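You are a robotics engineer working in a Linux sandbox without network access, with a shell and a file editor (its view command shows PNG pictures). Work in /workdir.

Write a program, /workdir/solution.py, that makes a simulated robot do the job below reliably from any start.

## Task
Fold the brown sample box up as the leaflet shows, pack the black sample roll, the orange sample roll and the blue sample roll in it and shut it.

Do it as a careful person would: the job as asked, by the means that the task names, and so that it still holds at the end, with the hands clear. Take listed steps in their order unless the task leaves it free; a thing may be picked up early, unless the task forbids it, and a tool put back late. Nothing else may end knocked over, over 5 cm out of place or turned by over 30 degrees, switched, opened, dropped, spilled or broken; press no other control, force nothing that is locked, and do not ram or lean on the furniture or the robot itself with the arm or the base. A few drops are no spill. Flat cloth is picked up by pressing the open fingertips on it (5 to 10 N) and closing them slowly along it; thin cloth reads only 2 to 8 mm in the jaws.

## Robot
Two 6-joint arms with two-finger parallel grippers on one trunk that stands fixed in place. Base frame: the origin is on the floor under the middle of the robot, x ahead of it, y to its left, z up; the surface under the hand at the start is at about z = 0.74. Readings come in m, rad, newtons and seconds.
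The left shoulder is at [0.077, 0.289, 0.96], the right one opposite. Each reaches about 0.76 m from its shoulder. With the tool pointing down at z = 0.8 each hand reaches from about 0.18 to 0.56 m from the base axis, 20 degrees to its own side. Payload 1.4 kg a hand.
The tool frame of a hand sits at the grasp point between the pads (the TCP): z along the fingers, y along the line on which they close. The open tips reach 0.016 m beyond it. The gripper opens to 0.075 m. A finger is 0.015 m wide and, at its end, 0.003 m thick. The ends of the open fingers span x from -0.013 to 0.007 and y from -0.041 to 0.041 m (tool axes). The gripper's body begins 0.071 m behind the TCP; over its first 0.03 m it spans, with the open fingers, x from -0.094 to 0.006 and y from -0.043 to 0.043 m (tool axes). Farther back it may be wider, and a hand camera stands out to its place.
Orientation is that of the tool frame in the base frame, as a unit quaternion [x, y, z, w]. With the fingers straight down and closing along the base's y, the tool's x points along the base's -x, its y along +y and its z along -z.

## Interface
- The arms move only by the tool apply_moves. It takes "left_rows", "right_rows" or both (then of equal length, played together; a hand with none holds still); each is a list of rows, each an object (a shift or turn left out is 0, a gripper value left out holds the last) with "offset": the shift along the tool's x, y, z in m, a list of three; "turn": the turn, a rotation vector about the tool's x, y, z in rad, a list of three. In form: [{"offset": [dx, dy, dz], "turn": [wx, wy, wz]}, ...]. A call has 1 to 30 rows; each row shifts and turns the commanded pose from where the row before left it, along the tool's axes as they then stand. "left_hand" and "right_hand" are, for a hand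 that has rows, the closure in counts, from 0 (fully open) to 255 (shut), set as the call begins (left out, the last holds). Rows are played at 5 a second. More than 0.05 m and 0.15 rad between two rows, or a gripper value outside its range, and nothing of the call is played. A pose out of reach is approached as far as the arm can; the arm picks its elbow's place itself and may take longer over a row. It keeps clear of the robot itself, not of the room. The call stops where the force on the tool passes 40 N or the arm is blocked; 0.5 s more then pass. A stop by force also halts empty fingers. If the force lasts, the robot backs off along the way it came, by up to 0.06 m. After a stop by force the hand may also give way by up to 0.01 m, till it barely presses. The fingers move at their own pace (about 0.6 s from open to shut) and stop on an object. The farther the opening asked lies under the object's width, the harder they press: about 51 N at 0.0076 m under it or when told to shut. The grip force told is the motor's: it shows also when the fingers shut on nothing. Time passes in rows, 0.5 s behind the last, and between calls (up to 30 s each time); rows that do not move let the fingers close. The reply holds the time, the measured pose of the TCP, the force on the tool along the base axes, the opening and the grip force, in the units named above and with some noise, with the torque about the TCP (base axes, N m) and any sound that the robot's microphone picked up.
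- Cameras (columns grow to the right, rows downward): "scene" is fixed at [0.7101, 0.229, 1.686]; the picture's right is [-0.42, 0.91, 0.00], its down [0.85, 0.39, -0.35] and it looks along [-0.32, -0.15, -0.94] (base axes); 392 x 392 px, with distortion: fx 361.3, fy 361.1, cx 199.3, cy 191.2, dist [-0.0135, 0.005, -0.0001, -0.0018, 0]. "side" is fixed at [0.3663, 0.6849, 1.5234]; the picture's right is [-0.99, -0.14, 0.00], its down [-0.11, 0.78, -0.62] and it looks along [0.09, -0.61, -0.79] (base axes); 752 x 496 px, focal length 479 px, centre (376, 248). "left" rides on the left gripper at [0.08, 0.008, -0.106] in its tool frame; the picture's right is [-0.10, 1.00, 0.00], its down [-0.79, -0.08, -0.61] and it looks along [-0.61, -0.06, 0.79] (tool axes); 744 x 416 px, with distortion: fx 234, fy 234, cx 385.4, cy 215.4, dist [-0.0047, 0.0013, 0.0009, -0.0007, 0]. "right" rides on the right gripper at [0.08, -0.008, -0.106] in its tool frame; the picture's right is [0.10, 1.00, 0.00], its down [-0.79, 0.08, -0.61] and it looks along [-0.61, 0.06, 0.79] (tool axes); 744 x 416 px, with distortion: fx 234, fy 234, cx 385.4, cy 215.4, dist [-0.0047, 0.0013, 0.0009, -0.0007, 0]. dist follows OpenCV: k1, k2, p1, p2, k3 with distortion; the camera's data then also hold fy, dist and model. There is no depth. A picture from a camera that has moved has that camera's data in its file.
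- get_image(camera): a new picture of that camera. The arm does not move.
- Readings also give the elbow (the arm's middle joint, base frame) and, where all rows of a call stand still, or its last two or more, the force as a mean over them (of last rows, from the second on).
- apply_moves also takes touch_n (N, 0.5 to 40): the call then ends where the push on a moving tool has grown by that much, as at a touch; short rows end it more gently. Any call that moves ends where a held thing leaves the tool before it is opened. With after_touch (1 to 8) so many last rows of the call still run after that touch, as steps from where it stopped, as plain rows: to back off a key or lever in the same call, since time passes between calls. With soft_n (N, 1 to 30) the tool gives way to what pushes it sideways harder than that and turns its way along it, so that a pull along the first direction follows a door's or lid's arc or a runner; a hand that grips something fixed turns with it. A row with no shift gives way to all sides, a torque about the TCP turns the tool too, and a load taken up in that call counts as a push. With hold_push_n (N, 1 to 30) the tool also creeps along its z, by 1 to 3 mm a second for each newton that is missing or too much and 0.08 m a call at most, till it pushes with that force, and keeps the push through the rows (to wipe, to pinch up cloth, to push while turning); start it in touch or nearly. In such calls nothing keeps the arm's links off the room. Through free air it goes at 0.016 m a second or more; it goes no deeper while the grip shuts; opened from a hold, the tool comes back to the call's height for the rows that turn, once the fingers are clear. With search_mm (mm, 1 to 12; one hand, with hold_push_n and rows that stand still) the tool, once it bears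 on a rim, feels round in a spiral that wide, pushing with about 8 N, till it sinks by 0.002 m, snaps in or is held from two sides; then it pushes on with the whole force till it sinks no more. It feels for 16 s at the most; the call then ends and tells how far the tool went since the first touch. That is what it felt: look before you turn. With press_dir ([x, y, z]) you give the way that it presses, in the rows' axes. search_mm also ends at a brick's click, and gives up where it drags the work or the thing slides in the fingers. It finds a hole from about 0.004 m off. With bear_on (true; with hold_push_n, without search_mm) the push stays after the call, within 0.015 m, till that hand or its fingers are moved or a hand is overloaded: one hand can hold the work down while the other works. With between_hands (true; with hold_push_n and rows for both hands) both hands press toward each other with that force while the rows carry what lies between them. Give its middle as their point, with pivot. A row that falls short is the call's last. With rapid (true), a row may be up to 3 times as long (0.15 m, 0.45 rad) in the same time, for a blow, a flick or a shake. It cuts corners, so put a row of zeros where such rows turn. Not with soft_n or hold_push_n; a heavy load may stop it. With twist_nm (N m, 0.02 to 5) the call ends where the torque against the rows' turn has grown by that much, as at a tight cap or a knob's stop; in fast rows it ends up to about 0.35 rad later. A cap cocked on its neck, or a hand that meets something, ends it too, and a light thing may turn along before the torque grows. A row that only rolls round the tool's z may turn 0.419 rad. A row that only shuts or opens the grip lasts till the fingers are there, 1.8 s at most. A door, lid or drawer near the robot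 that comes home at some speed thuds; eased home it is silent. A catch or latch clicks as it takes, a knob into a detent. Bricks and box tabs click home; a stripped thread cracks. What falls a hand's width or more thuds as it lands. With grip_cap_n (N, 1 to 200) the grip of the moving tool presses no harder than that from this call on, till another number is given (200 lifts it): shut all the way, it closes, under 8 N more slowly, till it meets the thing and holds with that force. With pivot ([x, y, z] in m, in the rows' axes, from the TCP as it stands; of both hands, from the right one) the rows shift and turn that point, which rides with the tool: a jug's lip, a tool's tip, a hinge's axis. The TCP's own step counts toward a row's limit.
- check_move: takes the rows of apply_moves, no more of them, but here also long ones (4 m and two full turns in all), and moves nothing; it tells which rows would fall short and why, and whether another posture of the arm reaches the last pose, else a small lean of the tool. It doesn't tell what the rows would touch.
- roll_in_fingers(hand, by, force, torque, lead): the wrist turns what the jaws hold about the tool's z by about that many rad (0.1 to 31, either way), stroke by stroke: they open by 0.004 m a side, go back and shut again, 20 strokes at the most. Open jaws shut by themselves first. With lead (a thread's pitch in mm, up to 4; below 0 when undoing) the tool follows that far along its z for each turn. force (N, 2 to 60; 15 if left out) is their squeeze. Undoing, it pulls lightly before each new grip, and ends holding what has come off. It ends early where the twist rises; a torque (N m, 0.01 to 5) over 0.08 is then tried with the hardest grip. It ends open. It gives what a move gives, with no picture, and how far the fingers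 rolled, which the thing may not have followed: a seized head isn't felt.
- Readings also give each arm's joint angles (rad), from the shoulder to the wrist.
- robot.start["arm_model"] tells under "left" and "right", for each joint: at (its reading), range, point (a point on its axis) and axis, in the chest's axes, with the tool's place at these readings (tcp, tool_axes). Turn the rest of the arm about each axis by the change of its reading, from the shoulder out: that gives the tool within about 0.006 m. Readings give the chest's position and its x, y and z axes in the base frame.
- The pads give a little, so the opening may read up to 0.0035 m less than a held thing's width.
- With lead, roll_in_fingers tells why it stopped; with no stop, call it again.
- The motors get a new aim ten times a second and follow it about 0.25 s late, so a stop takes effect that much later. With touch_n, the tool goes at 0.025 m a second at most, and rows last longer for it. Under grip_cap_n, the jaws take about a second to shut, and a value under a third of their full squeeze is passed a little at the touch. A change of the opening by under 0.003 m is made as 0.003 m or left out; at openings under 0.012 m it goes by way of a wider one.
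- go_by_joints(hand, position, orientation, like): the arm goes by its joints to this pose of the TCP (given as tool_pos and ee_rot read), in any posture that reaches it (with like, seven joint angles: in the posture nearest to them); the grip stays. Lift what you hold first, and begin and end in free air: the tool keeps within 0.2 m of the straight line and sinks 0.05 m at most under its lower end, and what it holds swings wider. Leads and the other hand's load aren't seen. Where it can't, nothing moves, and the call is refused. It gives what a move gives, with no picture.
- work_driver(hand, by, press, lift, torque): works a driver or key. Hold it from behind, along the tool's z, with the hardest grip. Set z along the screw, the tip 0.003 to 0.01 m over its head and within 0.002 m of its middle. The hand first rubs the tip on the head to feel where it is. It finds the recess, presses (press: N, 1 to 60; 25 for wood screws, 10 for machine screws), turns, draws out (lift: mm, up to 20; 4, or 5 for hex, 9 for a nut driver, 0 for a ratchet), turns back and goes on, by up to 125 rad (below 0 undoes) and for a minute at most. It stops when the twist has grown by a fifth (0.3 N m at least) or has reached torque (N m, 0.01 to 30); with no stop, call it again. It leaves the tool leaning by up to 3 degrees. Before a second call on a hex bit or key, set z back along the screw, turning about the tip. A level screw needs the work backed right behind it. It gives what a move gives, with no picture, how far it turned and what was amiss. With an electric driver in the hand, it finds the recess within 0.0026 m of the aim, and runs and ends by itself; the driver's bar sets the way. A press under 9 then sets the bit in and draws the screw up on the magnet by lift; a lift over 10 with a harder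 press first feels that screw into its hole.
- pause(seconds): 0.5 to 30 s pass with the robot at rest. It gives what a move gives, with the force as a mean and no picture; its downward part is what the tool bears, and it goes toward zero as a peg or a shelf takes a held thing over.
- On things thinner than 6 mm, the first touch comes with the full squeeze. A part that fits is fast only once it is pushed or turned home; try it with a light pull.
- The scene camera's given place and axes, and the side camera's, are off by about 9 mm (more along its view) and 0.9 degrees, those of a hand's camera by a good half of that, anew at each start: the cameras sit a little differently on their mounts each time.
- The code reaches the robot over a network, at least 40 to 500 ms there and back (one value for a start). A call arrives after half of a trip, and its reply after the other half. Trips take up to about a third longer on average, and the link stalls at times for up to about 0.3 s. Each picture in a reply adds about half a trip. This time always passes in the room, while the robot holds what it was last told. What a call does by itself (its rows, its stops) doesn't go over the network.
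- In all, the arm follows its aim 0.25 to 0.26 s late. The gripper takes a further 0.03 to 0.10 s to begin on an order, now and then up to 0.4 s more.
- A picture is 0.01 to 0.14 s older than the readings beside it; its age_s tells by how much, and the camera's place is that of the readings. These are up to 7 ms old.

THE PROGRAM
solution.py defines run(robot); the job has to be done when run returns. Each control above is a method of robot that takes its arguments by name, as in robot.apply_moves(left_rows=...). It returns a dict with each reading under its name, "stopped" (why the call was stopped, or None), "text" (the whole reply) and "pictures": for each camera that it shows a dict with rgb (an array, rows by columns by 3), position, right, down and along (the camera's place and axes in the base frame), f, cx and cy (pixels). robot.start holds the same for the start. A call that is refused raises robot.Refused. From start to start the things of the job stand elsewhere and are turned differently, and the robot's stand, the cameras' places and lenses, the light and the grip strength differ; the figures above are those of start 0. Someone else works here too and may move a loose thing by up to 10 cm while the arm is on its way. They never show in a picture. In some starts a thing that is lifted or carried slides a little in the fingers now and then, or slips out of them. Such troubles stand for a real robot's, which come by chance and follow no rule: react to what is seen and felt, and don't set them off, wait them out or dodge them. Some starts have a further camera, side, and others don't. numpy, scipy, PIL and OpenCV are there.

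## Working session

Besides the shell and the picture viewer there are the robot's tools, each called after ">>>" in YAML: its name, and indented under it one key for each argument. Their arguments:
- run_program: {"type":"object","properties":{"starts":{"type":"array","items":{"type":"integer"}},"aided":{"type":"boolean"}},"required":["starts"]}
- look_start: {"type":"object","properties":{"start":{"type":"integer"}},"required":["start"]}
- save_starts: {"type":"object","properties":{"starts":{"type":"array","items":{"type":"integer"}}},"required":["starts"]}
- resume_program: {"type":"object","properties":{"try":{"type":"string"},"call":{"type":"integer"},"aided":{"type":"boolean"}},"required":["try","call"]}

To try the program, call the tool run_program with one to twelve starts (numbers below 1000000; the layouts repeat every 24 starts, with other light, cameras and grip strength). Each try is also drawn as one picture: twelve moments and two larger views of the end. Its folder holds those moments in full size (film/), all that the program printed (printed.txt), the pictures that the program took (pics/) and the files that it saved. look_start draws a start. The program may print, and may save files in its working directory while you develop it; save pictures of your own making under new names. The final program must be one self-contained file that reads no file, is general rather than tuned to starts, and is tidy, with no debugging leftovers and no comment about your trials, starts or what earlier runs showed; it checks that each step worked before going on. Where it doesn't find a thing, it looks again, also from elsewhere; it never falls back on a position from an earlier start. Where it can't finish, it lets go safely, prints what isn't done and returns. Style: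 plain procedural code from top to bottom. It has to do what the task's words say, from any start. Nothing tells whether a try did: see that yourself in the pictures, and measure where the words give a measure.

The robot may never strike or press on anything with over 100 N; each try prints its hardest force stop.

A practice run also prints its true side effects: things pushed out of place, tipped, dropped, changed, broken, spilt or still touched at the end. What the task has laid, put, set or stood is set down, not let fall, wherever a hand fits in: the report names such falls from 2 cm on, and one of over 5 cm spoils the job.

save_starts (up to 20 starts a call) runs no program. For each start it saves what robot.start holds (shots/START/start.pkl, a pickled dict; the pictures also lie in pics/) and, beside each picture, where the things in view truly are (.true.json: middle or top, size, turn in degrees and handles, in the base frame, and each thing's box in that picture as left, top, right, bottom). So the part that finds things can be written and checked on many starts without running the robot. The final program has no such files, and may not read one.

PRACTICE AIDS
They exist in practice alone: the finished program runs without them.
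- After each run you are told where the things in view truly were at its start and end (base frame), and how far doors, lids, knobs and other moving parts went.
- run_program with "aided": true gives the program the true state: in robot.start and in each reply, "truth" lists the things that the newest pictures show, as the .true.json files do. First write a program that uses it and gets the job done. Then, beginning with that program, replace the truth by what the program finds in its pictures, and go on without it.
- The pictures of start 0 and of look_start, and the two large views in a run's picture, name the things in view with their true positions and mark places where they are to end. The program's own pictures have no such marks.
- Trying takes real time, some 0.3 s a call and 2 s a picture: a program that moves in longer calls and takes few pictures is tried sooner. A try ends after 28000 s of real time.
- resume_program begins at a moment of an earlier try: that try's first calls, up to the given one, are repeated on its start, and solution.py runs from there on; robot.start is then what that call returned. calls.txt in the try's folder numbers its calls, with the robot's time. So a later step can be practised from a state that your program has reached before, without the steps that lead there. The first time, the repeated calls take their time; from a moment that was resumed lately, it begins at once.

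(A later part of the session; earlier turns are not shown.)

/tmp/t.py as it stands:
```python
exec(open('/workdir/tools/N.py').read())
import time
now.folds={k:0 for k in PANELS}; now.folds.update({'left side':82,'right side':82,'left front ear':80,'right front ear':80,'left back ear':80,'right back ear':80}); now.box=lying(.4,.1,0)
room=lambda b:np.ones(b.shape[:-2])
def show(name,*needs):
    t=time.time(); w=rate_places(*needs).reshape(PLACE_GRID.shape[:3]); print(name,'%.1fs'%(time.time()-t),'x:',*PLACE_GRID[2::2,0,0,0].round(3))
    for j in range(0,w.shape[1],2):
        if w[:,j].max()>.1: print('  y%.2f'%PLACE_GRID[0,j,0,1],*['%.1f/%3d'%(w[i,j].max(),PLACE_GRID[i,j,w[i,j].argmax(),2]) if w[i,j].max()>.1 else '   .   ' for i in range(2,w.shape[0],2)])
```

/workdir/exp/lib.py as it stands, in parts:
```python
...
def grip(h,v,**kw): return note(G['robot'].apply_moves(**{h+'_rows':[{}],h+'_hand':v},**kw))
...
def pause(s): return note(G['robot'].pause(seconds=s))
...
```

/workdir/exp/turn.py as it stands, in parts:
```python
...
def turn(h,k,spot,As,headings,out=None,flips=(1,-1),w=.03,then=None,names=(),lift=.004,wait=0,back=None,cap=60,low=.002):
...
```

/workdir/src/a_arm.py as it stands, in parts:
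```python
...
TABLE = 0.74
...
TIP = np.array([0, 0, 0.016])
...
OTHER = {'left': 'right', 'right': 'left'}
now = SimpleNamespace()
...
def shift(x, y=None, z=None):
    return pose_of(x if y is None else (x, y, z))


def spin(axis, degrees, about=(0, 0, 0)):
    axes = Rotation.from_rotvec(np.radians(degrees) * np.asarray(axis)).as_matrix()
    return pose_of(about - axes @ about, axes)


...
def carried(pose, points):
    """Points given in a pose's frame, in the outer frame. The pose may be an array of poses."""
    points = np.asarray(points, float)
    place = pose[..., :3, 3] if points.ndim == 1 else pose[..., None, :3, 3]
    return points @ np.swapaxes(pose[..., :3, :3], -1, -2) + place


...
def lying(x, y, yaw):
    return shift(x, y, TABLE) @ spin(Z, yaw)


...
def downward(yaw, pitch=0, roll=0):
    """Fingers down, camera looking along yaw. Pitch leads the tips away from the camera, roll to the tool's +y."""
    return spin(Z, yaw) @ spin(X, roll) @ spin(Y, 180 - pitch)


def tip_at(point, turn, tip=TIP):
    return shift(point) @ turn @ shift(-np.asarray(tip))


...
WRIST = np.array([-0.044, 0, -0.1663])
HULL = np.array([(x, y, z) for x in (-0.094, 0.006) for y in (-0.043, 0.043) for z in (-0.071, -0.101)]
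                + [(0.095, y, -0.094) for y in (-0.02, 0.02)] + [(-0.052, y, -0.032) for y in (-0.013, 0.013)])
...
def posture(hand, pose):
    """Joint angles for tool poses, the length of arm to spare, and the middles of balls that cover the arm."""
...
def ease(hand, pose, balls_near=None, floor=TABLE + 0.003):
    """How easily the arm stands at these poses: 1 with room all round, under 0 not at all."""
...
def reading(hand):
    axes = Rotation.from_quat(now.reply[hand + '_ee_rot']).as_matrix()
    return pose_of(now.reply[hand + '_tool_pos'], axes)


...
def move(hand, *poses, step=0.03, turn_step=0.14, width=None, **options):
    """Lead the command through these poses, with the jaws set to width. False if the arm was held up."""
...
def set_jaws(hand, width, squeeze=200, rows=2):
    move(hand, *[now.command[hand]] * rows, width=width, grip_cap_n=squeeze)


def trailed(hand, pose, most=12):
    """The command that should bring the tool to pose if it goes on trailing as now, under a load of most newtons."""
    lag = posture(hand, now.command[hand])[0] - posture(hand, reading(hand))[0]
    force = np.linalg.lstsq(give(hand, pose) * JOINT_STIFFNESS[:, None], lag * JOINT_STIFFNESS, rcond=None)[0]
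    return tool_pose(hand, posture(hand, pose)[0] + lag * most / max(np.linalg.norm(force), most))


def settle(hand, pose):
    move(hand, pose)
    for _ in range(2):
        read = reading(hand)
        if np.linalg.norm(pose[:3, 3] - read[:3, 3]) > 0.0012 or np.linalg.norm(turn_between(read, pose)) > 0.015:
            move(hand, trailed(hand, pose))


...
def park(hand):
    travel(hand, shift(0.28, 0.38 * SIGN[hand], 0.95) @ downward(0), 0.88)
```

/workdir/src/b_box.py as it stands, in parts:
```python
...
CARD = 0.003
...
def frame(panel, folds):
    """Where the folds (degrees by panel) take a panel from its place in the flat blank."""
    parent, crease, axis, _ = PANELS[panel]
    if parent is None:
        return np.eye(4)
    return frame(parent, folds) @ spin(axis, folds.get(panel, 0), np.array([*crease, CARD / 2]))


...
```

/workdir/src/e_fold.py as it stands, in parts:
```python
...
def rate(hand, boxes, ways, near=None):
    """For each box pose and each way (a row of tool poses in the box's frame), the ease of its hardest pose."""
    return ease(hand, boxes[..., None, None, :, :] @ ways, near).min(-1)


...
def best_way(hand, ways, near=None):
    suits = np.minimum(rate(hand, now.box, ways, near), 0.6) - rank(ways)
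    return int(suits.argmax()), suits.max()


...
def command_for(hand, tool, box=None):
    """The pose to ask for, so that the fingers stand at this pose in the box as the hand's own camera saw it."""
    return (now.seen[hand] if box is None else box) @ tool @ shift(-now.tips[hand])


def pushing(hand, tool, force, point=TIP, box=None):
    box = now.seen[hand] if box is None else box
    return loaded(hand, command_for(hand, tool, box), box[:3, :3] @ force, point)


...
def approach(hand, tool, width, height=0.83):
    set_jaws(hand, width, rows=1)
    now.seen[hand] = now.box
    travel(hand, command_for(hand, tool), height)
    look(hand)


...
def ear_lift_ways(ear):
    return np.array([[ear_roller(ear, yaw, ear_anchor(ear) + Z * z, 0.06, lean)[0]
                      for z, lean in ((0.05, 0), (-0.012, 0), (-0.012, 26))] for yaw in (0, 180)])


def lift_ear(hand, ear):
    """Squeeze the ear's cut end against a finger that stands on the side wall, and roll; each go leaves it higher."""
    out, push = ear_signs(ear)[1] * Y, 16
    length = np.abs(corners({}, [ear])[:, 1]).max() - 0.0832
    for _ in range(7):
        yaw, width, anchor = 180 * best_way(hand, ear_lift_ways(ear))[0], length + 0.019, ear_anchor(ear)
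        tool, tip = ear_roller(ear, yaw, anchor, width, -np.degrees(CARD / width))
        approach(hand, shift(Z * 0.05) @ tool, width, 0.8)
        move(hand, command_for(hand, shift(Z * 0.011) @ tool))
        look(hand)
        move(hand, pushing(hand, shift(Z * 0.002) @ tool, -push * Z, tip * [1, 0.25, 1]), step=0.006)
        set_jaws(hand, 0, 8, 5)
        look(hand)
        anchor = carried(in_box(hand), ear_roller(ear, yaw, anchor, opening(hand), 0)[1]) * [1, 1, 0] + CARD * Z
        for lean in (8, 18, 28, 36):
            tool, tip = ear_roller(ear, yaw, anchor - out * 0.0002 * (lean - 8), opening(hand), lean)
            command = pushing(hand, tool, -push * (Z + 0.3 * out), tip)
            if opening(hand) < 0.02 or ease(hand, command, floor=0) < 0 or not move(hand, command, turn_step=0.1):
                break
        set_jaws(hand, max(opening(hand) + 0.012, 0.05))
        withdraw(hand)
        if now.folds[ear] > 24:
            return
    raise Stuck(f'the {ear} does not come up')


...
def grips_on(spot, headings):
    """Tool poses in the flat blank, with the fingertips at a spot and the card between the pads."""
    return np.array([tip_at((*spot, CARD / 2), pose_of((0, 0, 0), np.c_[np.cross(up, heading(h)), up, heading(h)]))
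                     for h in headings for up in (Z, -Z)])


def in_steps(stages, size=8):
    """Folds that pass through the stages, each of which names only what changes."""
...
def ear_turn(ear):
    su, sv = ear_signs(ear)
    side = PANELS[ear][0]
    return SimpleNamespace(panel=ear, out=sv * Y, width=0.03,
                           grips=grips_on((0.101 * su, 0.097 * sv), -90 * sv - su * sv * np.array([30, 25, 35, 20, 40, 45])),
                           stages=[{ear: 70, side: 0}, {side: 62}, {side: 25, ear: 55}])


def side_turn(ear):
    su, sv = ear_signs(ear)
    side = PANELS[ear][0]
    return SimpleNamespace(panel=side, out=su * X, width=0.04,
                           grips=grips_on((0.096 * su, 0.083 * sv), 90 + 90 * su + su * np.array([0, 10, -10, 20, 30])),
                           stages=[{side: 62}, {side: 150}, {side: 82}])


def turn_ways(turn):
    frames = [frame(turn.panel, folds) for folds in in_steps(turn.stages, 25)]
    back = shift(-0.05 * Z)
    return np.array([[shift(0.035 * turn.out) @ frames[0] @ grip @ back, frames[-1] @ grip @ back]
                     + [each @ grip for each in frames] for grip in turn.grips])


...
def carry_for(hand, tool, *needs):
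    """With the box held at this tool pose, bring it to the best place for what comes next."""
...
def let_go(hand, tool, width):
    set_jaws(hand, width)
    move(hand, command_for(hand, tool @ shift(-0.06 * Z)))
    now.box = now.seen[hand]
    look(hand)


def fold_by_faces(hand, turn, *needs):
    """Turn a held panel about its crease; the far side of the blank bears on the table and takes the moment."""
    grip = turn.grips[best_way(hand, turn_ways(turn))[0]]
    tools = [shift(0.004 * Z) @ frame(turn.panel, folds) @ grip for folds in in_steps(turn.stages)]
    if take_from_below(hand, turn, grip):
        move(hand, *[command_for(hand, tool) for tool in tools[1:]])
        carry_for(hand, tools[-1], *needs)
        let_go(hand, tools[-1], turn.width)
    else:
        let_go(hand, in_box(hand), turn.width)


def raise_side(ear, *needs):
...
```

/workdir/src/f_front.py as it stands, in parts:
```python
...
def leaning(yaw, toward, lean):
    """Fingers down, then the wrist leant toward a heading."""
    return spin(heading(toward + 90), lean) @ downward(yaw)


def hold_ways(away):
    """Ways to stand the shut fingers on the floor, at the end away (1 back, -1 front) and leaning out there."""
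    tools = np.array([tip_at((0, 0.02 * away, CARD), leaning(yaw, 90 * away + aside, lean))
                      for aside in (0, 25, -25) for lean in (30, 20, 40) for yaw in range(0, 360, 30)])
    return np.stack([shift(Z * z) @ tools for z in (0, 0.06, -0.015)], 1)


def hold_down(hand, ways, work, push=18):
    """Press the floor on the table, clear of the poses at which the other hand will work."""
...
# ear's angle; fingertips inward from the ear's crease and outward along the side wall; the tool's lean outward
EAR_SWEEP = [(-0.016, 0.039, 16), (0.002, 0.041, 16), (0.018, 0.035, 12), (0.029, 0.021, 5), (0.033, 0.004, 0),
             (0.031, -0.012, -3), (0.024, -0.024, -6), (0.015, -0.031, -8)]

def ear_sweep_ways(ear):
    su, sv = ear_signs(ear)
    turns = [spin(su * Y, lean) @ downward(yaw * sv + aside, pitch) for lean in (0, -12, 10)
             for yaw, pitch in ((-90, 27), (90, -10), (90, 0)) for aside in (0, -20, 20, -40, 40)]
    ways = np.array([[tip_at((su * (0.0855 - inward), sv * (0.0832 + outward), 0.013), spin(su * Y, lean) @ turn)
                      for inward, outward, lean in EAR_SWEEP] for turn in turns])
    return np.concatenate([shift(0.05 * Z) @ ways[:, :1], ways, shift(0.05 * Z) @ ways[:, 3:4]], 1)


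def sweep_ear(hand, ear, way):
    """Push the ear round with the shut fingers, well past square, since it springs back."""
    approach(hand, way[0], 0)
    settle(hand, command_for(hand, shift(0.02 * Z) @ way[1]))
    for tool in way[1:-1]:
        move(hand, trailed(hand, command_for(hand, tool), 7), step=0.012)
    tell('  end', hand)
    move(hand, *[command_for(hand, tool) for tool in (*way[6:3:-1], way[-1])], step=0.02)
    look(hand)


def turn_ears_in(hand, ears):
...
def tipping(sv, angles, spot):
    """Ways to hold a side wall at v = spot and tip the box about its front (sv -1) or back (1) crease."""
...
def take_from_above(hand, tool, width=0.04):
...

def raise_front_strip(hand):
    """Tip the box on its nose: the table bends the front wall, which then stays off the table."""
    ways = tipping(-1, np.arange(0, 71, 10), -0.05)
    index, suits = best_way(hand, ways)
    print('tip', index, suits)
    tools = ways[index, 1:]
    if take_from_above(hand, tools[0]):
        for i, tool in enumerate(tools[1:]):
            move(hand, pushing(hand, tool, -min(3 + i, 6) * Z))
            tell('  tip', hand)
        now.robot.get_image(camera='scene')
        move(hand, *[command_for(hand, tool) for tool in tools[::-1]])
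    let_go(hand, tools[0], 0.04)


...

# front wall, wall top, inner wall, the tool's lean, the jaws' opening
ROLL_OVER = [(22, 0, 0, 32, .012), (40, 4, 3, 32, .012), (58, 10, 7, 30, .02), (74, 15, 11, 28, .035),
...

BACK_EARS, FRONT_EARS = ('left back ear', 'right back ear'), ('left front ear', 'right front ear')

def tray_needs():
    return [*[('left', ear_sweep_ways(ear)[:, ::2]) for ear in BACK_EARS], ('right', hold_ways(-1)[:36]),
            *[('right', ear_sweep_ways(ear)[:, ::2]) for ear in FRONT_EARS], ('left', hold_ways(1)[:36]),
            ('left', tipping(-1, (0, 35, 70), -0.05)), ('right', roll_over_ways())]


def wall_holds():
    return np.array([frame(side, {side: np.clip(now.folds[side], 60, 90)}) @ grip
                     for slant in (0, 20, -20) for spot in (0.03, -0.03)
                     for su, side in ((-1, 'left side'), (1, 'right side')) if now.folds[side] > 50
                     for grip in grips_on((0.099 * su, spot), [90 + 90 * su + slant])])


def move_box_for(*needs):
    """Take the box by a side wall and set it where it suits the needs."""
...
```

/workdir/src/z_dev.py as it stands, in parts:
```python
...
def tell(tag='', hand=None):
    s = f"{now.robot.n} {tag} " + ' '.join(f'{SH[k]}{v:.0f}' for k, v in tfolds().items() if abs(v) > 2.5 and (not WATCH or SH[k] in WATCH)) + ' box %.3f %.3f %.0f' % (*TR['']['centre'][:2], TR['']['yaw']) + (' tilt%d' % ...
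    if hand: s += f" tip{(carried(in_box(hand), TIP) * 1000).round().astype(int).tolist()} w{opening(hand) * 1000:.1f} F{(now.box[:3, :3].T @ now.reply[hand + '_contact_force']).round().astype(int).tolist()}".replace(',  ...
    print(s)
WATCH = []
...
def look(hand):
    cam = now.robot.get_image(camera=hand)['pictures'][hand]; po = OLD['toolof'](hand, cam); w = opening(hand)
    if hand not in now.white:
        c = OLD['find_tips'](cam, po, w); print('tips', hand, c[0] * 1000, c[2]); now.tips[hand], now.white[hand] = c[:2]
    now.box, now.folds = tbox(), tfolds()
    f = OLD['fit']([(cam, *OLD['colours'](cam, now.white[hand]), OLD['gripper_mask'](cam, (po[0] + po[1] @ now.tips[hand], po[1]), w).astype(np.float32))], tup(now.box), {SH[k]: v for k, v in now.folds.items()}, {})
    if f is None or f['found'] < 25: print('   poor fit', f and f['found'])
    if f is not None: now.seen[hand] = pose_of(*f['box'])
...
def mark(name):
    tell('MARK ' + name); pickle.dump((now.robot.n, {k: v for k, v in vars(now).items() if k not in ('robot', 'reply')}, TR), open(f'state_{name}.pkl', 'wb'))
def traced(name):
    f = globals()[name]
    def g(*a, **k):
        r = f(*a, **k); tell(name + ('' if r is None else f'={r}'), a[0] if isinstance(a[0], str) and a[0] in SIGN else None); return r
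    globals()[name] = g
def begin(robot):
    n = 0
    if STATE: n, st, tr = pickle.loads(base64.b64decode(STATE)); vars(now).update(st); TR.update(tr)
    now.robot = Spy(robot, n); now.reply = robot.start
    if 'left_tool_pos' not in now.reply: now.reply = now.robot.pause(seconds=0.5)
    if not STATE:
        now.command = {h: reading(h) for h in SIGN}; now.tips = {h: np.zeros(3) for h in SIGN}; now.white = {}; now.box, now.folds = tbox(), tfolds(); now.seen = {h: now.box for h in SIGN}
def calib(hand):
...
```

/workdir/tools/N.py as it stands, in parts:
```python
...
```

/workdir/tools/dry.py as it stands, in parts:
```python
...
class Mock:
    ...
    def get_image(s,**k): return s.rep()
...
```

```bash
cd /workdir; python3 - <<'E'
import re
s=open('src/e_fold.py').read()
s=s.replace("""        move(hand, *[command_for(hand, tool) for tool in tools[1:]])
        carry_for""","""        top = len(in_steps(turn.stages[:-1]))
        move(hand, *[command_for(hand, tool) for tool in tools[1:top]])
        wait(turn.hold)
        move(hand, *[command_for(hand, tool) for tool in tools[top:]])
        carry_for""")
s=s.replace("out=sv * Y, width=0.03,","out=sv * Y, width=0.03, hold=0.5,").replace("out=su * X, width=0.04,","out=su * X, width=0.04, hold=30,")
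s=s.replace("{side: 150}, {side: 82}]","{side: 150}, {side: 86}]")
s=s.replace("set_jaws(hand, 0, 8, 5)","set_jaws(hand, 0, 6, 5)")
open('src/e_fold.py','w').write(s)
s=open('src/a_arm.py').read()
s=s.replace("""def trailed(""","""def wait(seconds):
    now.reply = now.robot.pause(seconds=seconds)


def trailed(""")
open('src/a_arm.py','w').write(s)
s=open('src/f_front.py').read()
s=s.replace("""EAR_SWEEP = [(-0.016, 0.039, 16), (0.002, 0.041, 16), (0.018, 0.035, 12), (0.029, 0.021, 5), (0.033, 0.004, 0),
             (0.031, -0.012, -3), (0.024, -0.024, -6), (0.015, -0.031, -8)]""","""EAR_SWEEP = [(-0.016, 0.039, 16), (0.002, 0.040, 16), (0.017, 0.033, 12), (0.026, 0.020, 5), (0.029, 0.004, 0),
             (0.029, -0.011, -3), (0.027, -0.022, -6), (0.023, -0.031, -8)]""")
a=s.index("# front wall, wall top, inner wall, the tool's lean"); b=s.index("BACK_EARS, FRONT_EARS")
s=s[:a]+'''def strip(front, top, inner):
    return frame('inner wall', {'front wall': front, 'wall top': top, 'inner wall': inner})


def hold_behind_ways():
    tools = np.array([tip_at((0, 0.16, CARD), leaning(yaw, 90, lean)) for lean in (10, 0, 25) for yaw in range(0, 360, 30)])
    return np.stack([shift(Z * z) @ tools for z in (0, 0.06, -0.015)], 1)


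# front wall, wall top, inner wall; the push toward the lid and down that it takes
CURL = [(40, 0, 0, 0, 0), (36, 12, 12, 0, 1), (32, 26, 26, 0, 2), (27, 40, 40, 0, 3), (22, 54, 54, 0, 4), (18, 67, 67, 0, 5)]
UPRIGHT = [(35, 56, 56, 2, 2), (55, 46, 46, 4, 1), (75, 38, 38, 6, 1), (92, 32, 32, 7, 1)]
EASED = (58, 42, 42)


def curl_ways():
    grips = [shift(0.02 * X * np.sign(grip[0, 0])) @ grip for grip in grips_on((0, -0.147), (90, 75, 105))]
    frames = [strip(*stage[:3]) for stage in (*CURL, *UPRIGHT, EASED)]
    back = shift(-0.05 * Z)
    return np.array([[frames[0] @ grip @ back, *(frames @ grip), frames[-1] @ grip @ back] for grip in grips])


def curl_front_strip(hand):
    """Hold the inner wall by its faces, bend the two upper creases, and then stand the front wall up."""
    ways = curl_ways()
    index, suits = best_way(hand, ways)
    print('curl', index, suits)
    tools = ways[index, 1:-1]
    if take_from_above(hand, tools[0]):
        for tool, stage in zip(tools, CURL + UPRIGHT):
            move(hand, pushing(hand, tool, stage[3] * Y - stage[4] * Z))
            tell(f'  {stage}', hand)
            if stage in (CURL[-1], UPRIGHT[-1]):
                wait(30)
                now.robot.get_image(camera=OTHER[hand])
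        move(hand, command_for(hand, tools[-1]))
    let_go(hand, tools[-1], 0.04)


# the inner fingertip and the outer one, each as v and z in mm
ROLL_OVER = [((-67, 74), (-116, 36)), ((-57, 60), (-104, 27)), ((-55, 53), (-92, 28)), ((-55, 44), (-90, 26)),
             ((-57, 33), (-89, 19)), ((-62, 24), (-89, 15)), ((-68, 18), (-89, 14)), ((-76, 15), (-89, 14))]


def roll_over_ways():
    """One finger pushes the inner wall down and round, while the other backs the front wall."""
    ways = []
    for pitch in (0, 15, -15, 25):
        for yaw in (0, 180):
            tools = []
            for inner, outer in np.array(ROLL_OVER) / 1000:
                lean = np.degrees(np.arctan2(*(inner - outer)[::-1]))
                tools.append(tip_at((0, *(inner + outer) / 2), spin(X, lean) @ downward(yaw, pitch)))
            ways.append([tools[0] @ shift(-0.04 * Z), *tools, shift(0.06 * Z) @ tools[-1]])
    return np.array(ways)


def roll_front_wall_over(hand):
    ways = roll_over_ways()
    index, suits = best_way(hand, ways)
    print('roll', index, suits)
    above, *tools, clear = ways[index]
    widths = np.linalg.norm(np.diff(ROLL_OVER, axis=1), axis=2).ravel() / 1000
    approach(hand, above, widths[0])
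    settle(hand, command_for(hand, tools[0]))
    for tool, width in zip(tools[1:], widths[1:]):
        move(hand, trailed(hand, command_for(hand, tool), 16), step=0.01, width=width, grip_cap_n=200)
        move(hand, trailed(hand, command_for(hand, tool), 16), step=0.01)
        tell(f'  {(carried(tool, TIP) * 1000).round()} {width*1000:.0f}', hand)
        now.robot.get_image(camera=OTHER[hand])
    set_jaws(hand, 0, 200, 4)
    tell('pinch', hand)
    now.robot.get_image(camera=OTHER[hand])
    set_jaws(hand, 0.04)
    move(hand, reading(hand), command_for(hand, clear))
    look(hand)


'''+s[b:]
s=s.replace("""('left', hold_ways(1)[:36]),
            ('left', tipping(-1, (0, 35, 70), -0.05)), ('right', roll_over_ways())]""","""('left', hold_ways(1)[:36])]


def front_needs():
    return [('left', tipping(-1, (0, 35, 70), -0.05)), ('left', hold_behind_ways()), ('right', curl_ways()[:, ::2]),
            ('right', roll_over_ways()[:, ::2])]""")
s=s.replace("""        now.robot.get_image(camera='scene')
        move(hand, *[command_for(hand, tool) for tool in tools[::-1]])""","""        wait(30)
        move(hand, *[command_for(hand, tool) for tool in tools[::-1]])""").replace("            tell('  tip', hand)\n","")
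open('src/f_front.py','w').write(s)
E
cat > /tmp/a.py <<'E'
exec(open('/tmp/t.py').read())
show('front',*front_needs()); show('front-tip',*front_needs()[1:]); show('tray',*tray_needs())
E
python3 /tmp/a.py
cat > exp/f1.py <<'E'
for n in ('drag_to','withdraw','carry_for','let_go','sweep_ear'): traced(n)
def run(robot):
    begin(robot); park('right'); calib('left'); e='left front ear'
    raise_side('right back ear',('left',ear_lift_ways(e)),('left',turn_ways(ear_turn(e)))); mark('rs')
    raise_side(e,*tray_needs()); mark('ls')
    move_box_for(*tray_needs()); park('left'); calib('right'); park('right'); mark('tray')
    turn_ears_in('left',BACK_EARS); mark('be')
    turn_ears_in('right',FRONT_EARS); mark('fe'); WATCH[:]='LS RS LFE RFE FW WT IW'.split()
    move_box_for(*front_needs()); raise_front_strip('left'); mark('strip')
    hold_down('left',hold_behind_ways(),curl_ways()[0],24); curl_front_strip('right'); mark('curl')
    roll_front_wall_over('right'); mark('fw')
E
./mk f1
```

```text
front 0.9s x: 0.365 0.39 0.415 0.44 0.465 0.49 0.515 0.54
front-tip 0.9s x: 0.365 0.39 0.415 0.44 0.465 0.49 0.515 0.54
  y0.03 0.4/ 35 0.3/ 35 0.1/ 30    .       .       .       .       .   
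  y0.08 0.2/ 40    .       .       .       .       .       .       .   
tray 3.2s x: 0.365 0.39 0.415 0.44 0.465 0.49 0.515 0.54
  y0.03 0.2/  0 0.6/  0 0.6/-10 0.6/ -5 0.4/  0    .       .       .   
  y0.08 0.2/  0 0.6/  0 0.6/-10 0.6/ -5 0.4/ -5    .       .       .   
  y0.13 0.2/  0 0.6/  0 0.6/-10 0.6/-10 0.2/-10    .       .       .   
  y0.18 0.2/  0 0.5/ -5 0.6/-15 0.5/-15    .       .       .       .   
  y0.23 0.1/  0 0.2/-10 0.2/-20 0.1/-20    .       .       .       .   
```

>>> run_program:
  starts: [16]
  aided: true

```text
start 16: the program ran to its end; ended at 593 s after 367 calls; force stops 0; side effects: sample box lid is still touched; picture: runs/046_start16/film.png
truly, at the start (base frame, m): brown sample box middle [0.401, 0.112, 0.741], turned 2.0 degrees; black sample roll middle [0.259, -0.205, 0.752], turned -180.0 degrees; brown sample box inside top [0.401, 0.114, 0.743], turned 2.0 degrees; orange sample roll middle [0.545, -0.114, 0.752], turned 149.0 degrees; blue sample roll middle [0.496, -0.197, 0.752], turned -14.0 degrees; brown sample box left side middle [0.301, 0.109, 0.741], turned to 0.0 degrees (shut 90.0, open 0.0); brown sample box left front ear middle [0.305, 0.003, 0.741], turned to 0.0 degrees (shut 90.0, open 0.0); brown sample box left back ear middle [0.298, 0.214, 0.741], turned to 0.0 degrees (shut 90.0, open 0.0); brown sample box front wall middle [0.405, 0.007, 0.741], turned to -0.0 degrees (shut 90.0, open 0.0); brown sample box inner wall middle [0.406, -0.038, 0.741], turned to 0.0 degrees (shut 90.0, open 0.0); brown sample box wall top middle [0.406, -0.016, 0.741], turned to 0.0 degrees (shut 90.0, open 0.0); brown sample box back wall middle [0.398, 0.218, 0.741], turned to -0.0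 degrees (shut 90.0, open 0.0); brown sample box right side middle [0.502, 0.116, 0.741], turned to 0.0 degrees (shut 90.0, open 0.0); brown sample box right front ear middle [0.505, 0.009, 0.741], turned to 0.0 degrees (shut 90.0, open 0.0); brown sample box left lid wing middle [0.303, 0.318, 0.741], turned to 0.0 degrees (shut 90.0, open 0.0); brown sample box right back ear middle [0.498, 0.221, 0.741], turned to 0.0 degrees (shut 90.0, open 0.0)
truly, at the end (base frame, m): brown sample box middle [0.406, 0.165, 0.742], turned -5.0 degrees; black sample roll middle [0.259, -0.205, 0.752], turned -180.0 degrees; brown sample box inside top [0.406, 0.167, 0.743], turned -5.0 degrees; orange sample roll middle [0.545, -0.114, 0.752], turned 149.0 degrees; blue sample roll middle [0.537, -0.282, 0.752], turned -15.0 degrees; brown sample box lid middle [0.425, 0.371, 0.741], turned to 0.1 degrees (shut 90.0, open 0.0); brown sample box back wall middle [0.415, 0.271, 0.742], turned to -0.1 degrees (shut 90.0, open 0.0); brown sample box wall top middle [0.394, 0.043, 0.762], turned to 1.1 degrees (shut 90.0, open 0.0); brown sample box inner wall middle [0.392, 0.025, 0.774], turned to 1.2 degrees (shut 90.0, open 0.0); brown sample box front wall middle [0.396, 0.062, 0.751], turned to 29.9 degrees (shut 90.0, open 0.0); brown sample box left front ear middle [0.335, 0.084, 0.764], turned to 78.5 degrees (shut 90.0, open 0.0); brown sample box right front ear middle [0.458, 0.075, 0.763], turned to 85.1 degrees (shut 90.0, open 0.0); brown sample box left lid wing middle [0.334, 0.382, 0.742], turned to 0.5 degrees (shut 90.0, open 0.0); brown sample box right lid wing middle [0.516, 0.365, 0.742], turned to 0.2 degrees (shut 90.0, open 0.0); brown sample box right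 back ear middle [0.478, 0.251, 0.763], turned to 66.5 degrees (shut 90.0, open 0.0); brown sample box left back ear middle [0.349, 0.261, 0.764], turned to 71.4 degrees (shut 90.0, open 0.0)
truly, parts that move: brown sample box left side turns from 90 (shut) to 0 (open) degrees: 0 at the start, -0.1 to 139.5 on the way, 79.2 at the end; brown sample box left front ear turns from 90 (shut) to 0 (open) degrees: 0 at the start, -8.7 to 154.1 on the way, 78.5 at the end; brown sample box left back ear turns from 90 (shut) to 0 (open) degrees: 0 at the start, -10.8 to 140.5 on the way, 71.4 at the end; brown sample box front wall turns from 90 (shut) to 0 (open) degrees: -0 at the start, -0 to 68.3 on the way, 29.9 at the end; brown sample box inner wall turns from 90 (shut) to 0 (open) degrees: 0 at the start, 0 to 1.4 on the way, 1.2 at the end; brown sample box wall top turns from 90 (shut) to 0 (open) degrees: 0 at the start, 0 to 3.5 on the way, 1.1 at the end; brown sample box back wall turns from 90 (shut) to 0 (open) degrees: -0 at the start, -1.5 to 1.4 on the way, -0.1 at the end; brown sample box right side turns from 90 (shut) to 0 (open) degrees: 0 at the start, -0.2 to 139.6 on the way, 82.6 at the end
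8 -6 tip[58,98,59] w0.0 F[-1,1,0]
225 withdraw LS80 RS67 LFE10 LBE71 RBE66 box 0.405 0.168 -6 tip[-4,-30,58] w0.0 F[-1,0,-1]
225 MARK be LS80 RS67 LFE10 LBE71 RBE66 box 0.405 0.168 -6
hold 61 0.3698778204494593
245   end LS79 RS67 LFE154 LBE71 RBE66 box 0.405 0.167 -6 tip[-63,-53,12] w0.0 F[-4,-7,1]
247 sweep_ear LS79 RS67 LFE79 LBE71 RBE66 box 0.405 0.167 -6 tip[-62,-103,61] w0.0 F[1,1,-2]
261   end LS79 RS81 LFE79 RFE168 LBE71 RBE66 box 0.405 0.167 -6 tip[65,-49,15] w0.0 F[3,5,-1]
263 sweep_ear LS79 RS80 LFE79 RFE86 LBE71 RBE66 box 0.405 0.167 -6 tip[63,-104,51] w0.0 F[0,0,-2]
266 withdraw LS79 RS80 LFE79 RFE86 LBE71 RBE66 box 0.405 0.167 -6 tip[-8,23,59] w0.0 F[0,1,-2]
266 MARK fe LS79 RS80 LFE79 RFE86 LBE71 RBE66 box 0.405 0.167 -6
275 carry_for LS79 RS81 LFE79 RFE86 box 0.406 0.167 -6 tip[84,32,22] w2.0 F[-2,0,0]
278 let_go LS79 RS81 LFE79 RFE86 box 0.406 0.167 -6 tip[93,50,75] w40.0 F[-4,-1,0]
287 carry_for LS79 RS82 LFE79 RFE86 box 0.405 0.167 -6 tip[82,28,19] w2.0 F[0,0,1]
290 let_go LS79 RS82 LFE79 RFE86 box 0.405 0.167 -6 tip[91,28,78] w40.0 F[-1,1,-2]
299 carry_for LS79 RS83 LFE79 RFE86 box 0.405 0.167 -6 tip[84,29,21] w2.0 F[0,0,0]
302 let_go LS79 RS83 LFE79 RFE86 box 0.405 0.167 -6 tip[93,29,78] w40.0 F[-3,-1,-1]
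tip 0 0.6
323 let_go LS79 RS83 LFE78 RFE85 FW38 box 0.406 0.165 -5 tip[-99,-16,68] w40.0 F[1,-1,-3]
323 MARK strip LS79 RS83 LFE78 RFE85 FW38 box 0.406 0.165 -5
hold 26 -1.0002084180785777
curl 3 -4.0312832577550335
337 let_go LS79 RS83 LFE78 RFE85 FW38 box 0.406 0.165 -5 tip[37,-197,67] w40.0 F[1,0,1]
337 MARK curl LS79 RS83 LFE78 RFE85 FW38 box 0.406 0.165 -5
roll 2 0.5657142857142857
343   [  0. -80.  44.] 57 LS79 RS83 LFE78 RFE85 FW37 box 0.406 0.165 -5 tip[1,-81,43] w57.1 F[-4,-3,2]
346   [  0. -74.  40.] 45 LS79 RS83 LFE78 RFE85 FW37 box 0.406 0.165 -5 tip[-1,-73,39] w44.9 F[-2,-2,1]
349   [  0. -72.  35.] 39 LS79 RS83 LFE78 RFE85 FW37 box 0.406 0.165 -5 tip[0,-73,35] w38.9 F[-1,-2,1]
352   [  0. -73.  26.] 35 LS79 RS83 LFE78 RFE85 FW37 box 0.406 0.165 -5 tip[0,-73,26] w35.1 F[-4,-4,0]
355   [  0. -76.  20.] 28 LS79 RS83 LFE78 RFE85 FW37 box 0.406 0.165 -5 tip[-1,-74,22] w28.1 F[-2,-3,0]
358   [  0. -78.  16.] 21 LS79 RS83 LFE78 RFE85 FW37 box 0.406 0.165 -5 tip[1,-77,17] w20.9 F[0,-1,0]
361   [  0. -82.  14.] 13 LS79 RS83 LFE78 RFE85 FW37 box 0.406 0.165 -5 tip[0,-83,14] w13.0 F[0,-2,-1]
363 pinch LS79 RS83 LFE78 RFE85 FW37 box 0.406 0.165 -5 tip[0,-83,13] w0.0 F[0,1,1]
367 MARK fw LS79 RS83 LFE78 RFE85 FW30 box 0.406 0.165 -5
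```

```bash
cd /workdir; head -40 runs/046_start16/printed.txt | cut -c1-150; cat > /tmp/a.py <<'E'
exec(open('/tmp/t.py').read())
for n,k in zip('tip hold curl roll'.split(),front_needs()): show(n,k)
E
python3 /tmp/a.py
```

```text
tips left [-0.0909 -2.1062 10.2142] 0.14412465813521397
13 withdraw  box 0.380 0.117 14 tip[89,88,49] w55.1 F[-1,1,-1]
13 drag_to  box 0.380 0.117 14 tip[89,88,49] w55.1 F[-1,1,-1]
22 withdraw  box 0.366 0.111 20 tip[95,83,51] w55.1 F[0,0,-1]
22 drag_to  box 0.366 0.111 20 tip[95,83,51] w55.1 F[0,0,-1]
34 withdraw  box 0.368 0.109 20 tip[99,113,59] w49.9 F[2,-2,-2]
49 withdraw RBE16 box 0.369 0.099 19 tip[98,104,24] w54.8 F[-3,4,2]
64 withdraw RBE28 box 0.378 0.080 18 tip[98,102,21] w50.5 F[0,1,0]
77 carry_for RS28 RBE49 box 0.427 0.075 52 tip[105,69,42] w2.0 F[3,-2,3]
80 let_go RS28 RBE35 box 0.427 0.075 52 tip[78,161,65] w29.9 F[2,-4,-3]
93 carry_for RS84 box 0.385 0.327 40 tilt1 tip[81,83,26] w2.0 F[-3,0,2]
96 let_go RS83 RBE4 box 0.385 0.327 39 tip[87,95,83] w40.0 F[2,-1,-2]
96 MARK rs RS83 RBE4 box 0.385 0.327 39
110 withdraw RS83 LFE13 RBE4 box 0.386 0.326 40 tip[-101,-98,72] w62.1 F[1,0,-2]
124 withdraw RS83 LFE21 RBE4 box 0.385 0.329 40 tip[-103,-100,71] w56.3 F[0,-1,-1]
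138 withdraw RS83 LFE59 RBE4 box 0.386 0.327 40 tip[-103,-95,70] w49.6 F[1,1,-3]
150 carry_for LS25 RS83 LFE53 RBE4 box 0.375 0.383 59 tilt3 tip[-94,-92,25] w2.0 F[-1,3,0]
153 let_go LS25 RS83 LFE54 RBE4 box 0.375 0.383 59 tip[-114,-111,81] w29.9 F[0,4,0]
166 carry_for LS83 RS83 RBE4 box 0.435 0.165 -4 tilt2 tip[-58,-91,35] w2.0 F[2,2,6]
169 let_go LS82 RS83 LFE9 RBE4 box 0.430 0.167 -5 tip[-109,-50,66] w40.0 F[0,0,-3]
169 MARK ls LS82 RS83 LFE9 RBE4 box 0.430 0.167 -5
178 carry_for LS81 RS83 LFE10 RBE4 box 0.405 0.167 -6 tilt2 tip[-84,30,22] w2.0 F[3,-1,-2]
181 let_go LS81 RS83 LFE10 RBE4 box 0.405 0.168 -6 tip[-94,30,82] w40.0 F[1,0,-2]
tips right [ 4.1833  0.669  -6.6627] 0.22805367665647464
186 MARK tray LS81 RS83 LFE10 RBE4 box 0.405 0.168 -6
hold 24 0.5133089619388076
206   end LS83 RS83 LFE10 LBE140 RBE4 box 0.405 0.167 -6 tip[-63,52,13] w0.0 F[1,2,0]
208 sweep_ear LS80 RS83 LFE10 LBE72 RBE4 box 0.405 0.167 -6 tip[-58,107,65] w0.0 F[0,1,-2]
220   end LS80 RS81 LFE10 LBE71 RBE158 box 0.405 0.167 -6 tip[60,44,14] w0.0 F[0,0,1]
222 sweep_ear LS80 RS67 LFE10 LBE71 RBE66 box 0.405 0.168 -6 tip[58,98,59] w0.0 F[-1,1,0]
225 withdraw LS80 RS67 LFE10 LBE71 RBE66 box 0.405 0.168 -6 tip[-4,-30,58] w0.0 F[-1,0,-1]
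225 MARK be LS80 RS67 LFE10 LBE71 RBE66 box 0.405 0.168 -6
hold 61 0.3698778204494593
245   end LS79 RS67 LFE154 LBE71 RBE66 box 0.405 0.167 -6 tip[-63,-53,12] w0.0 F[-4,-7,1]
247 sweep_ear LS79 RS67 LFE79 LBE71 RBE66 box 0.405 0.167 -6 tip[-62,-103,61] w0.0 F[1,1,-2]
261   end LS79 RS81 LFE79 RFE168 LBE71 RBE66 box 0.405 0.167 -6 tip[65,-49,15] w0.0 F[3,5,-1]
263 sweep_ear LS79 RS80 LFE79 RFE86 LBE71 RBE66 box 0.405 0.167 -6 tip[63,-104,51] w0.0 F[0,0,-2]
266 withdraw LS79 RS80 LFE79 RFE86 LBE71 RBE66 box 0.405 0.167 -6 tip[-8,23,59] w0.0 F[0,1,-2]
266 MARK fe LS79 RS80 LFE79 RFE86 LBE71 RBE66 box 0.405 0.167 -6
275 carry_for LS79 RS81 LFE79 RFE86 box 0.406 0.167 -6 tip[84,32,22] w2.0 F[-2,0,0]
tip 0.6s x: 0.365 0.39 0.415 0.44 0.465 0.49 0.515 0.54
  y0.03    .       .       .    0.2/-20 0.5/-30 0.6/-30 0.5/-30 0.5/-30
  y0.08    .    0.1/-10 0.2/-15 0.5/-20 0.6/-25 0.6/-30 0.6/-30 0.6/-30
  y0.13 0.2/  0 0.4/ -5 0.5/-10 0.6/-15 0.6/-30 0.6/-30 0.6/-30 0.6/-30
  y0.18 0.3/  5 0.6/  0 0.6/ -5 0.6/-15 0.6/-30 0.6/-30 0.6/-30 0.6/-30
  y0.23 0.5/-25 0.6/  0 0.6/ -5 0.6/-20 0.6/-30 0.6/-30 0.6/-30 0.6/-30
  y0.28 0.5/-15 0.6/  0 0.6/ -5 0.6/-20 0.6/-30 0.6/-30 0.6/-30 0.6/-30
  y0.33 0.5/ -5 0.6/  0 0.6/-15 0.6/-20 0.6/-30 0.6/-30 0.6/-30 0.6/-30
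  y0.38 0.5/ 15 0.6/ -5 0.6/-15 0.6/-20 0.6/-30 0.6/-30 0.6/-30 0.6/-30
hold 0.8s x: 0.365 0.39 0.415 0.44 0.465 0.49 0.515 0.54
  y0.03 0.6/-30 0.6/-30 0.6/-30 0.6/-30 0.6/-25 0.6/-10 0.6/ -5 0.6/  5
  y0.08 0.6/-30 0.6/-30 0.6/-30 0.6/-30 0.6/-25 0.6/-20 0.6/ -5 0.6/  5
  y0.13 0.6/-30 0.6/-30 0.6/-30 0.6/-30 0.6/-25 0.6/-20 0.6/-10 0.6/  0
  y0.18 0.6/-30 0.6/-30 0.6/-30 0.6/-30 0.6/-25 0.6/-15 0.6/-10 0.6/  0
  y0.23 0.6/-30 0.6/-30 0.6/-30 0.6/-30 0.6/-25 0.6/-15 0.6/ -5 0.6/  0
  y0.28 0.6/-30 0.6/-30 0.6/-30 0.6/-30 0.6/-20 0.6/-10 0.6/  0 0.6/  5
  y0.33 0.6/-30 0.6/-30 0.6/-30 0.6/-30 0.6/-15 0.6/ -5 0.6/  5 0.6/ 10
  y0.38 0.6/-30 0.6/-30 0.6/-25 0.6/-15 0.6/ -5 0.6/  5 0.6/ 15 0.6/ 20
curl 0.2s x: 0.365 0.39 0.415 0.44 0.465 0.49 0.515 0.54
  y0.03 0.4/ 35 0.3/ 35 0.1/ 30    .       .       .       .       .   
  y0.08 0.2/ 40    .       .       .       .       .       .       .   
roll 0.2s x: 0.365 0.39 0.415 0.44 0.465 0.49 0.515 0.54
  y0.03 0.6/-20 0.6/-30 0.6/-30 0.6/-30 0.6/-30 0.6/-30 0.6/-30 0.6/-30
  y0.08 0.6/-20 0.6/-30 0.6/-30 0.6/-30 0.6/-30 0.6/-30 0.6/-30 0.6/-15
  y0.13 0.6/-20 0.6/-30 0.6/-30 0.6/-30 0.6/-30 0.6/-25 0.4/-25 0.1/-25
  y0.18 0.6/  5 0.6/-30 0.6/-15 0.5/-20 0.4/-15 0.2/-20    .       .   
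  y0.23 0.5/  5 0.4/  5 0.2/-15    .       .       .       .       .   
```

```bash
cd /workdir; cat >> /tmp/t.py <<'E'
def why(hand,box,way):
    for T in box@way:
        a,sp,b=posture(hand,T); hull=carried(T,HULL); w=carried(T,WRIST)
        print(a.round(2),'spare%.3f'%sp,'hullz%.3f wz%.3f hx%.3f wx%.3f'%(hull[:,2].min()-TABLE,w[2]-TABLE,hull[:,0].min(),w[0]),'e%.2f'%ease(hand,T))
E
cat > /tmp/a.py <<'E'
exec(open('/tmp/t.py').read())
W=curl_ways(); B=lying(.42,.08,30); print(rate('right',B,W))
why('right',B,W[0]);print(); why('right',B,W[1])
E
python3 /tmp/a.py
```

```text
[-2.545 -3.734 -0.997 -3.731 -3.707 -3.718]
[ 0.23  1.5   0.24  1.74  0.75 -0.45] spare-0.040 hullz0.093 wz0.190 hx0.442 wx0.596 e-1.09
[ 0.29  1.55  0.24  1.61  0.73 -0.35] spare-0.023 hullz0.061 wz0.158 hx0.423 wx0.577 e-0.68
[ 0.39  1.47  0.24  1.51  1.05 -0.16] spare-0.003 hullz0.077 wz0.200 hx0.404 wx0.551 e-0.17
[0.53 1.29 0.51 1.35 1.47 0.01] spare0.005 hullz0.089 wz0.224 hx0.378 wx0.512 e0.01
[0.68 1.44 0.24 1.51 1.86 0.16] spare-0.004 hullz0.082 wz0.214 hx0.354 wx0.473 e-0.20
[0.81 1.52 0.24 1.61 2.24 0.36] spare-0.029 hullz0.063 wz0.174 hx0.334 wx0.439 e-0.82
[0.89 1.65 0.24 1.84 2.54 0.68] spare-0.069 hullz0.030 wz0.113 hx0.322 wx0.415 e-1.83
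[0.88 1.6  0.24 1.8  2.47 0.6 ] spare-0.061 hullz0.050 wz0.138 hx0.321 wx0.417 e-1.62
[0.9  1.59 0.24 1.83 2.47 0.63] spare-0.066 hullz0.059 wz0.147 hx0.316 wx0.411 e-1.74
[0.93 1.6  0.24 1.92 2.5  0.73] spare-0.080 hullz0.057 wz0.140 hx0.308 wx0.401 e-2.11
[0.96 1.64 0.24 2.03 2.54 0.86] spare-0.098 hullz0.048 wz0.126 hx0.300 wx0.391 e-2.55
[0.89 1.55 0.24 1.77 2.4  0.55] spare-0.057 hullz0.069 wz0.162 hx0.318 wx0.416 e-1.52
[0.95 1.51 0.24 1.88 2.37 0.64] spare-0.077 hullz0.100 wz0.193 hx0.298 wx0.396 e-2.03

[0.2  1.37 0.49 1.64 0.76 2.66] spare0.004 hullz0.093 wz0.190 hx0.461 wx0.555 e-2.16
[0.27 1.27 0.82 1.34 0.74 2.76] spare0.022 hullz0.061 wz0.158 hx0.442 wx0.535 e-2.50
[0.37 1.05 1.07 1.11 1.05 2.97] spare0.044 hullz0.077 wz0.200 hx0.424 wx0.510 e-3.20
[ 0.54  0.96  1.14  1.04  1.47 -3.13] spare0.052 hullz0.089 wz0.224 hx0.401 wx0.471 e-3.73
[ 0.7   1.03  1.06  1.11  1.86 -2.96] spare0.042 hullz0.082 wz0.214 hx0.378 wx0.432 e-3.17
[ 0.83  1.28  0.73  1.38  2.23 -2.75] spare0.016 hullz0.063 wz0.174 hx0.359 wx0.397 e-2.46
[ 0.92  1.66  0.24  1.87  2.52 -2.41] spare-0.027 hullz0.030 wz0.113 hx0.349 wx0.374 e-1.35
[ 0.92  1.61  0.24  1.83  2.46 -2.49] spare-0.018 hullz0.050 wz0.138 hx0.347 wx0.375 e-1.61
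[ 0.93  1.59  0.24  1.86  2.45 -2.47] spare-0.024 hullz0.059 wz0.147 hx0.342 wx0.370 e-1.53
[ 0.97  1.61  0.24  1.95  2.48 -2.36] spare-0.039 hullz0.057 wz0.140 hx0.334 wx0.360 e-1.56
[ 1.    1.65  0.24  2.06  2.52 -2.23] spare-0.057 hullz0.048 wz0.126 hx0.327 wx0.350 e-1.91
[ 0.92  1.55  0.24  1.8   2.39 -2.55] spare-0.014 hullz0.069 wz0.162 hx0.343 wx0.374 e-1.79
[ 0.99  1.5   0.24  1.92  2.35 -2.46] spare-0.036 hullz0.100 wz0.193 hx0.324 wx0.354 e-1.50
```

```bash
cd /workdir; python3 - <<'E'
s=open('src/f_front.py').read()
a=s.index("# front wall, wall top, inner wall; the push"); b=s.index("# the inner fingertip and the outer one")
s=s[:a]+'''def curl_ways():
    grips = [shift(0.02 * X * np.sign(grip[0, 0])) @ grip for grip in grips_on((0, -0.145), (90, 75, 105, 60, 120))]
    frames = [strip(*folds) for folds in np.linspace((40, 0, 0), (34, 8, 100), 9)] + [strip(36, 0, 58)]
    back = shift(-0.05 * Z)
    return np.array([[frames[0] @ grip @ back, *(frames @ grip), frames[-1] @ grip @ back] for grip in grips])


def curl_inner_wall(hand, *needs):
    """Break the inner wall's crease; bearing down on it spares the two creases below."""
    ways = curl_ways()
    index, suits = best_way(hand, ways)
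    print('curl', index, suits)
    first, *tools, eased = ways[index, 1:-1]
    if take_from_above(hand, first):
        for tool in tools:
            move(hand, pushing(hand, tool, -9 * Z))
            tell(f'  M{np.round(now.box[:3,0]@now.reply[hand+"_moment"],2)} {[TR[k]["now"] for k in ("front wall","wall top","inner wall")]}', hand)
        move(hand, command_for(hand, eased))
        carry_for(hand, eased, *needs)
    let_go(hand, eased, 0.04)


'''+s[b:]
a=s.index("def front_needs"); b=s.index("def wall_holds")
s=s[:a]+'''def roll_over_needs():
    return [('left', hold_ways(1)[:36]), ('right', roll_over_ways()[:, ::2])]


'''+s[b:]
s=s.replace("""    move(hand, *[command_for(hand, tool) for tool in (*way[6:3:-1], way[-1])], step=0.02)
""","""    move(hand, *[command_for(hand, tool) for tool in (way[-3], way[-1])], step=0.02)
""").replace("shift(0.05 * Z) @ ways[:, 3:4]], 1)","shift(0.055 * Z) @ ways[:, -2:-1]], 1)")
s=s.replace("def raise_front_strip(hand):","def raise_front_strip(hand, *needs):").replace("""for tool in tools[::-1]])
""","""for tool in tools[::-1]])
        carry_for(hand, shift(0.004 * Z) @ tools[0], *needs)
""")
open('src/f_front.py','w').write(s)
E
cat > /tmp/a.py <<'E'
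exec(open('/tmp/t.py').read())
show('curl',('left',curl_ways()[:,::2]));show('curlR',('right',curl_ways()[:,::2])); show('roll',*roll_over_needs())
E
python3 /tmp/a.py
cat > exp/f2.py <<'E'
for n in ('carry_for','let_go','take_from_above'): traced(n)
def run(robot):
    begin(robot); WATCH[:]='LS RS FW WT IW'.split(); park('right')
    move_box_for(('left',curl_ways())); curl_inner_wall('left',*roll_over_needs()); mark('curl')
E
./mk f2 46 strip
```

```text
curl 0.6s x: 0.365 0.39 0.415 0.44 0.465 0.49 0.515 0.54
  y0.08    .       .       .       .    0.1/-25 0.5/-30 0.5/-30 0.4/-30
  y0.13    .       .       .    0.1/-15 0.4/-20 0.6/-30 0.6/-30 0.6/-30
  y0.18    .       .       .    0.3/-10 0.6/-15 0.6/-30 0.6/-30 0.6/-30
  y0.23    .    0.1/  0 0.2/ -5 0.5/-10 0.6/-20 0.6/-30 0.6/-30 0.6/-30
  y0.28    .    0.4/  5 0.5/  0 0.6/-10 0.6/-30 0.6/-30 0.6/-30 0.6/-30
  y0.33 0.3/ 10 0.5/ 10 0.6/ -5 0.6/-20 0.6/-30 0.6/-30 0.6/-30 0.6/-30
  y0.38 0.6/ 15 0.6/  0 0.6/-10 0.6/-20 0.6/-20 0.6/-30 0.6/-30 0.6/-30
curlR 0.4s x: 0.365 0.39 0.415 0.44 0.465 0.49 0.515 0.54
  y0.03 0.6/ 10 0.6/  5 0.6/  5 0.6/ -5 0.6/  0 0.6/  5 0.6/ 10 0.6/ 20
  y0.08 0.6/ 15 0.6/ 10 0.6/  5 0.6/ 10 0.6/ 15 0.6/ 20 0.5/ 25 0.3/ 25
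  y0.13 0.6/ 20 0.6/ 20 0.6/ 25 0.6/ 30 0.5/ 30 0.3/ 30    .       .   
  y0.18 0.6/ 35 0.6/ 40 0.5/ 40 0.3/ 40    .       .       .       .   
  y0.23 0.2/ 45 0.1/ 45    .       .       .       .       .       .   
roll 1.0s x: 0.365 0.39 0.415 0.44 0.465 0.49 0.515 0.54
  y0.03 0.6/-20 0.6/-30 0.6/-30 0.6/-30 0.6/-25 0.6/-15 0.6/ -5 0.6/  0
  y0.08 0.6/-20 0.6/-30 0.6/-30 0.6/-30 0.6/-30 0.6/-20 0.6/-10 0.5/  0
  y0.13 0.6/-20 0.6/-30 0.6/-30 0.6/-30 0.6/-30 0.6/-10 0.4/-25    .   
  y0.18 0.6/  5 0.6/-30 0.6/-15 0.5/-20 0.4/-15 0.2/-20    .       .   
  y0.23 0.5/  5 0.4/  5 0.2/-15    .       .       .       .       .   
resume 046_start16 323
```

```bash
cd /workdir; python3 - <<'E'
s=open('src/f_front.py').read()
s=s.replace("""    return [('left', hold_ways(1)[:36]), ('right', roll_over_ways()[:, ::2])]""","""    return [('left', hold_ways(1)[:36]), ('right', roll_over_ways()[:, ::2])]


def curl_needs():
    return [('right', curl_ways()[:, ::2]), *roll_over_needs()]""")
open('src/f_front.py','w').write(s)
E
cat > exp/f2.py <<'E'
for n in ('carry_for','let_go','take_from_above'): traced(n)
def run(robot):
    begin(robot); WATCH[:]='LS RS FW WT IW'.split(); park('right')
    move_box_for(*curl_needs()); park('left'); curl_inner_wall('right',*roll_over_needs()); mark('curl')
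E
./mk f2 46 strip
```

```text
resume 046_start16 323
```

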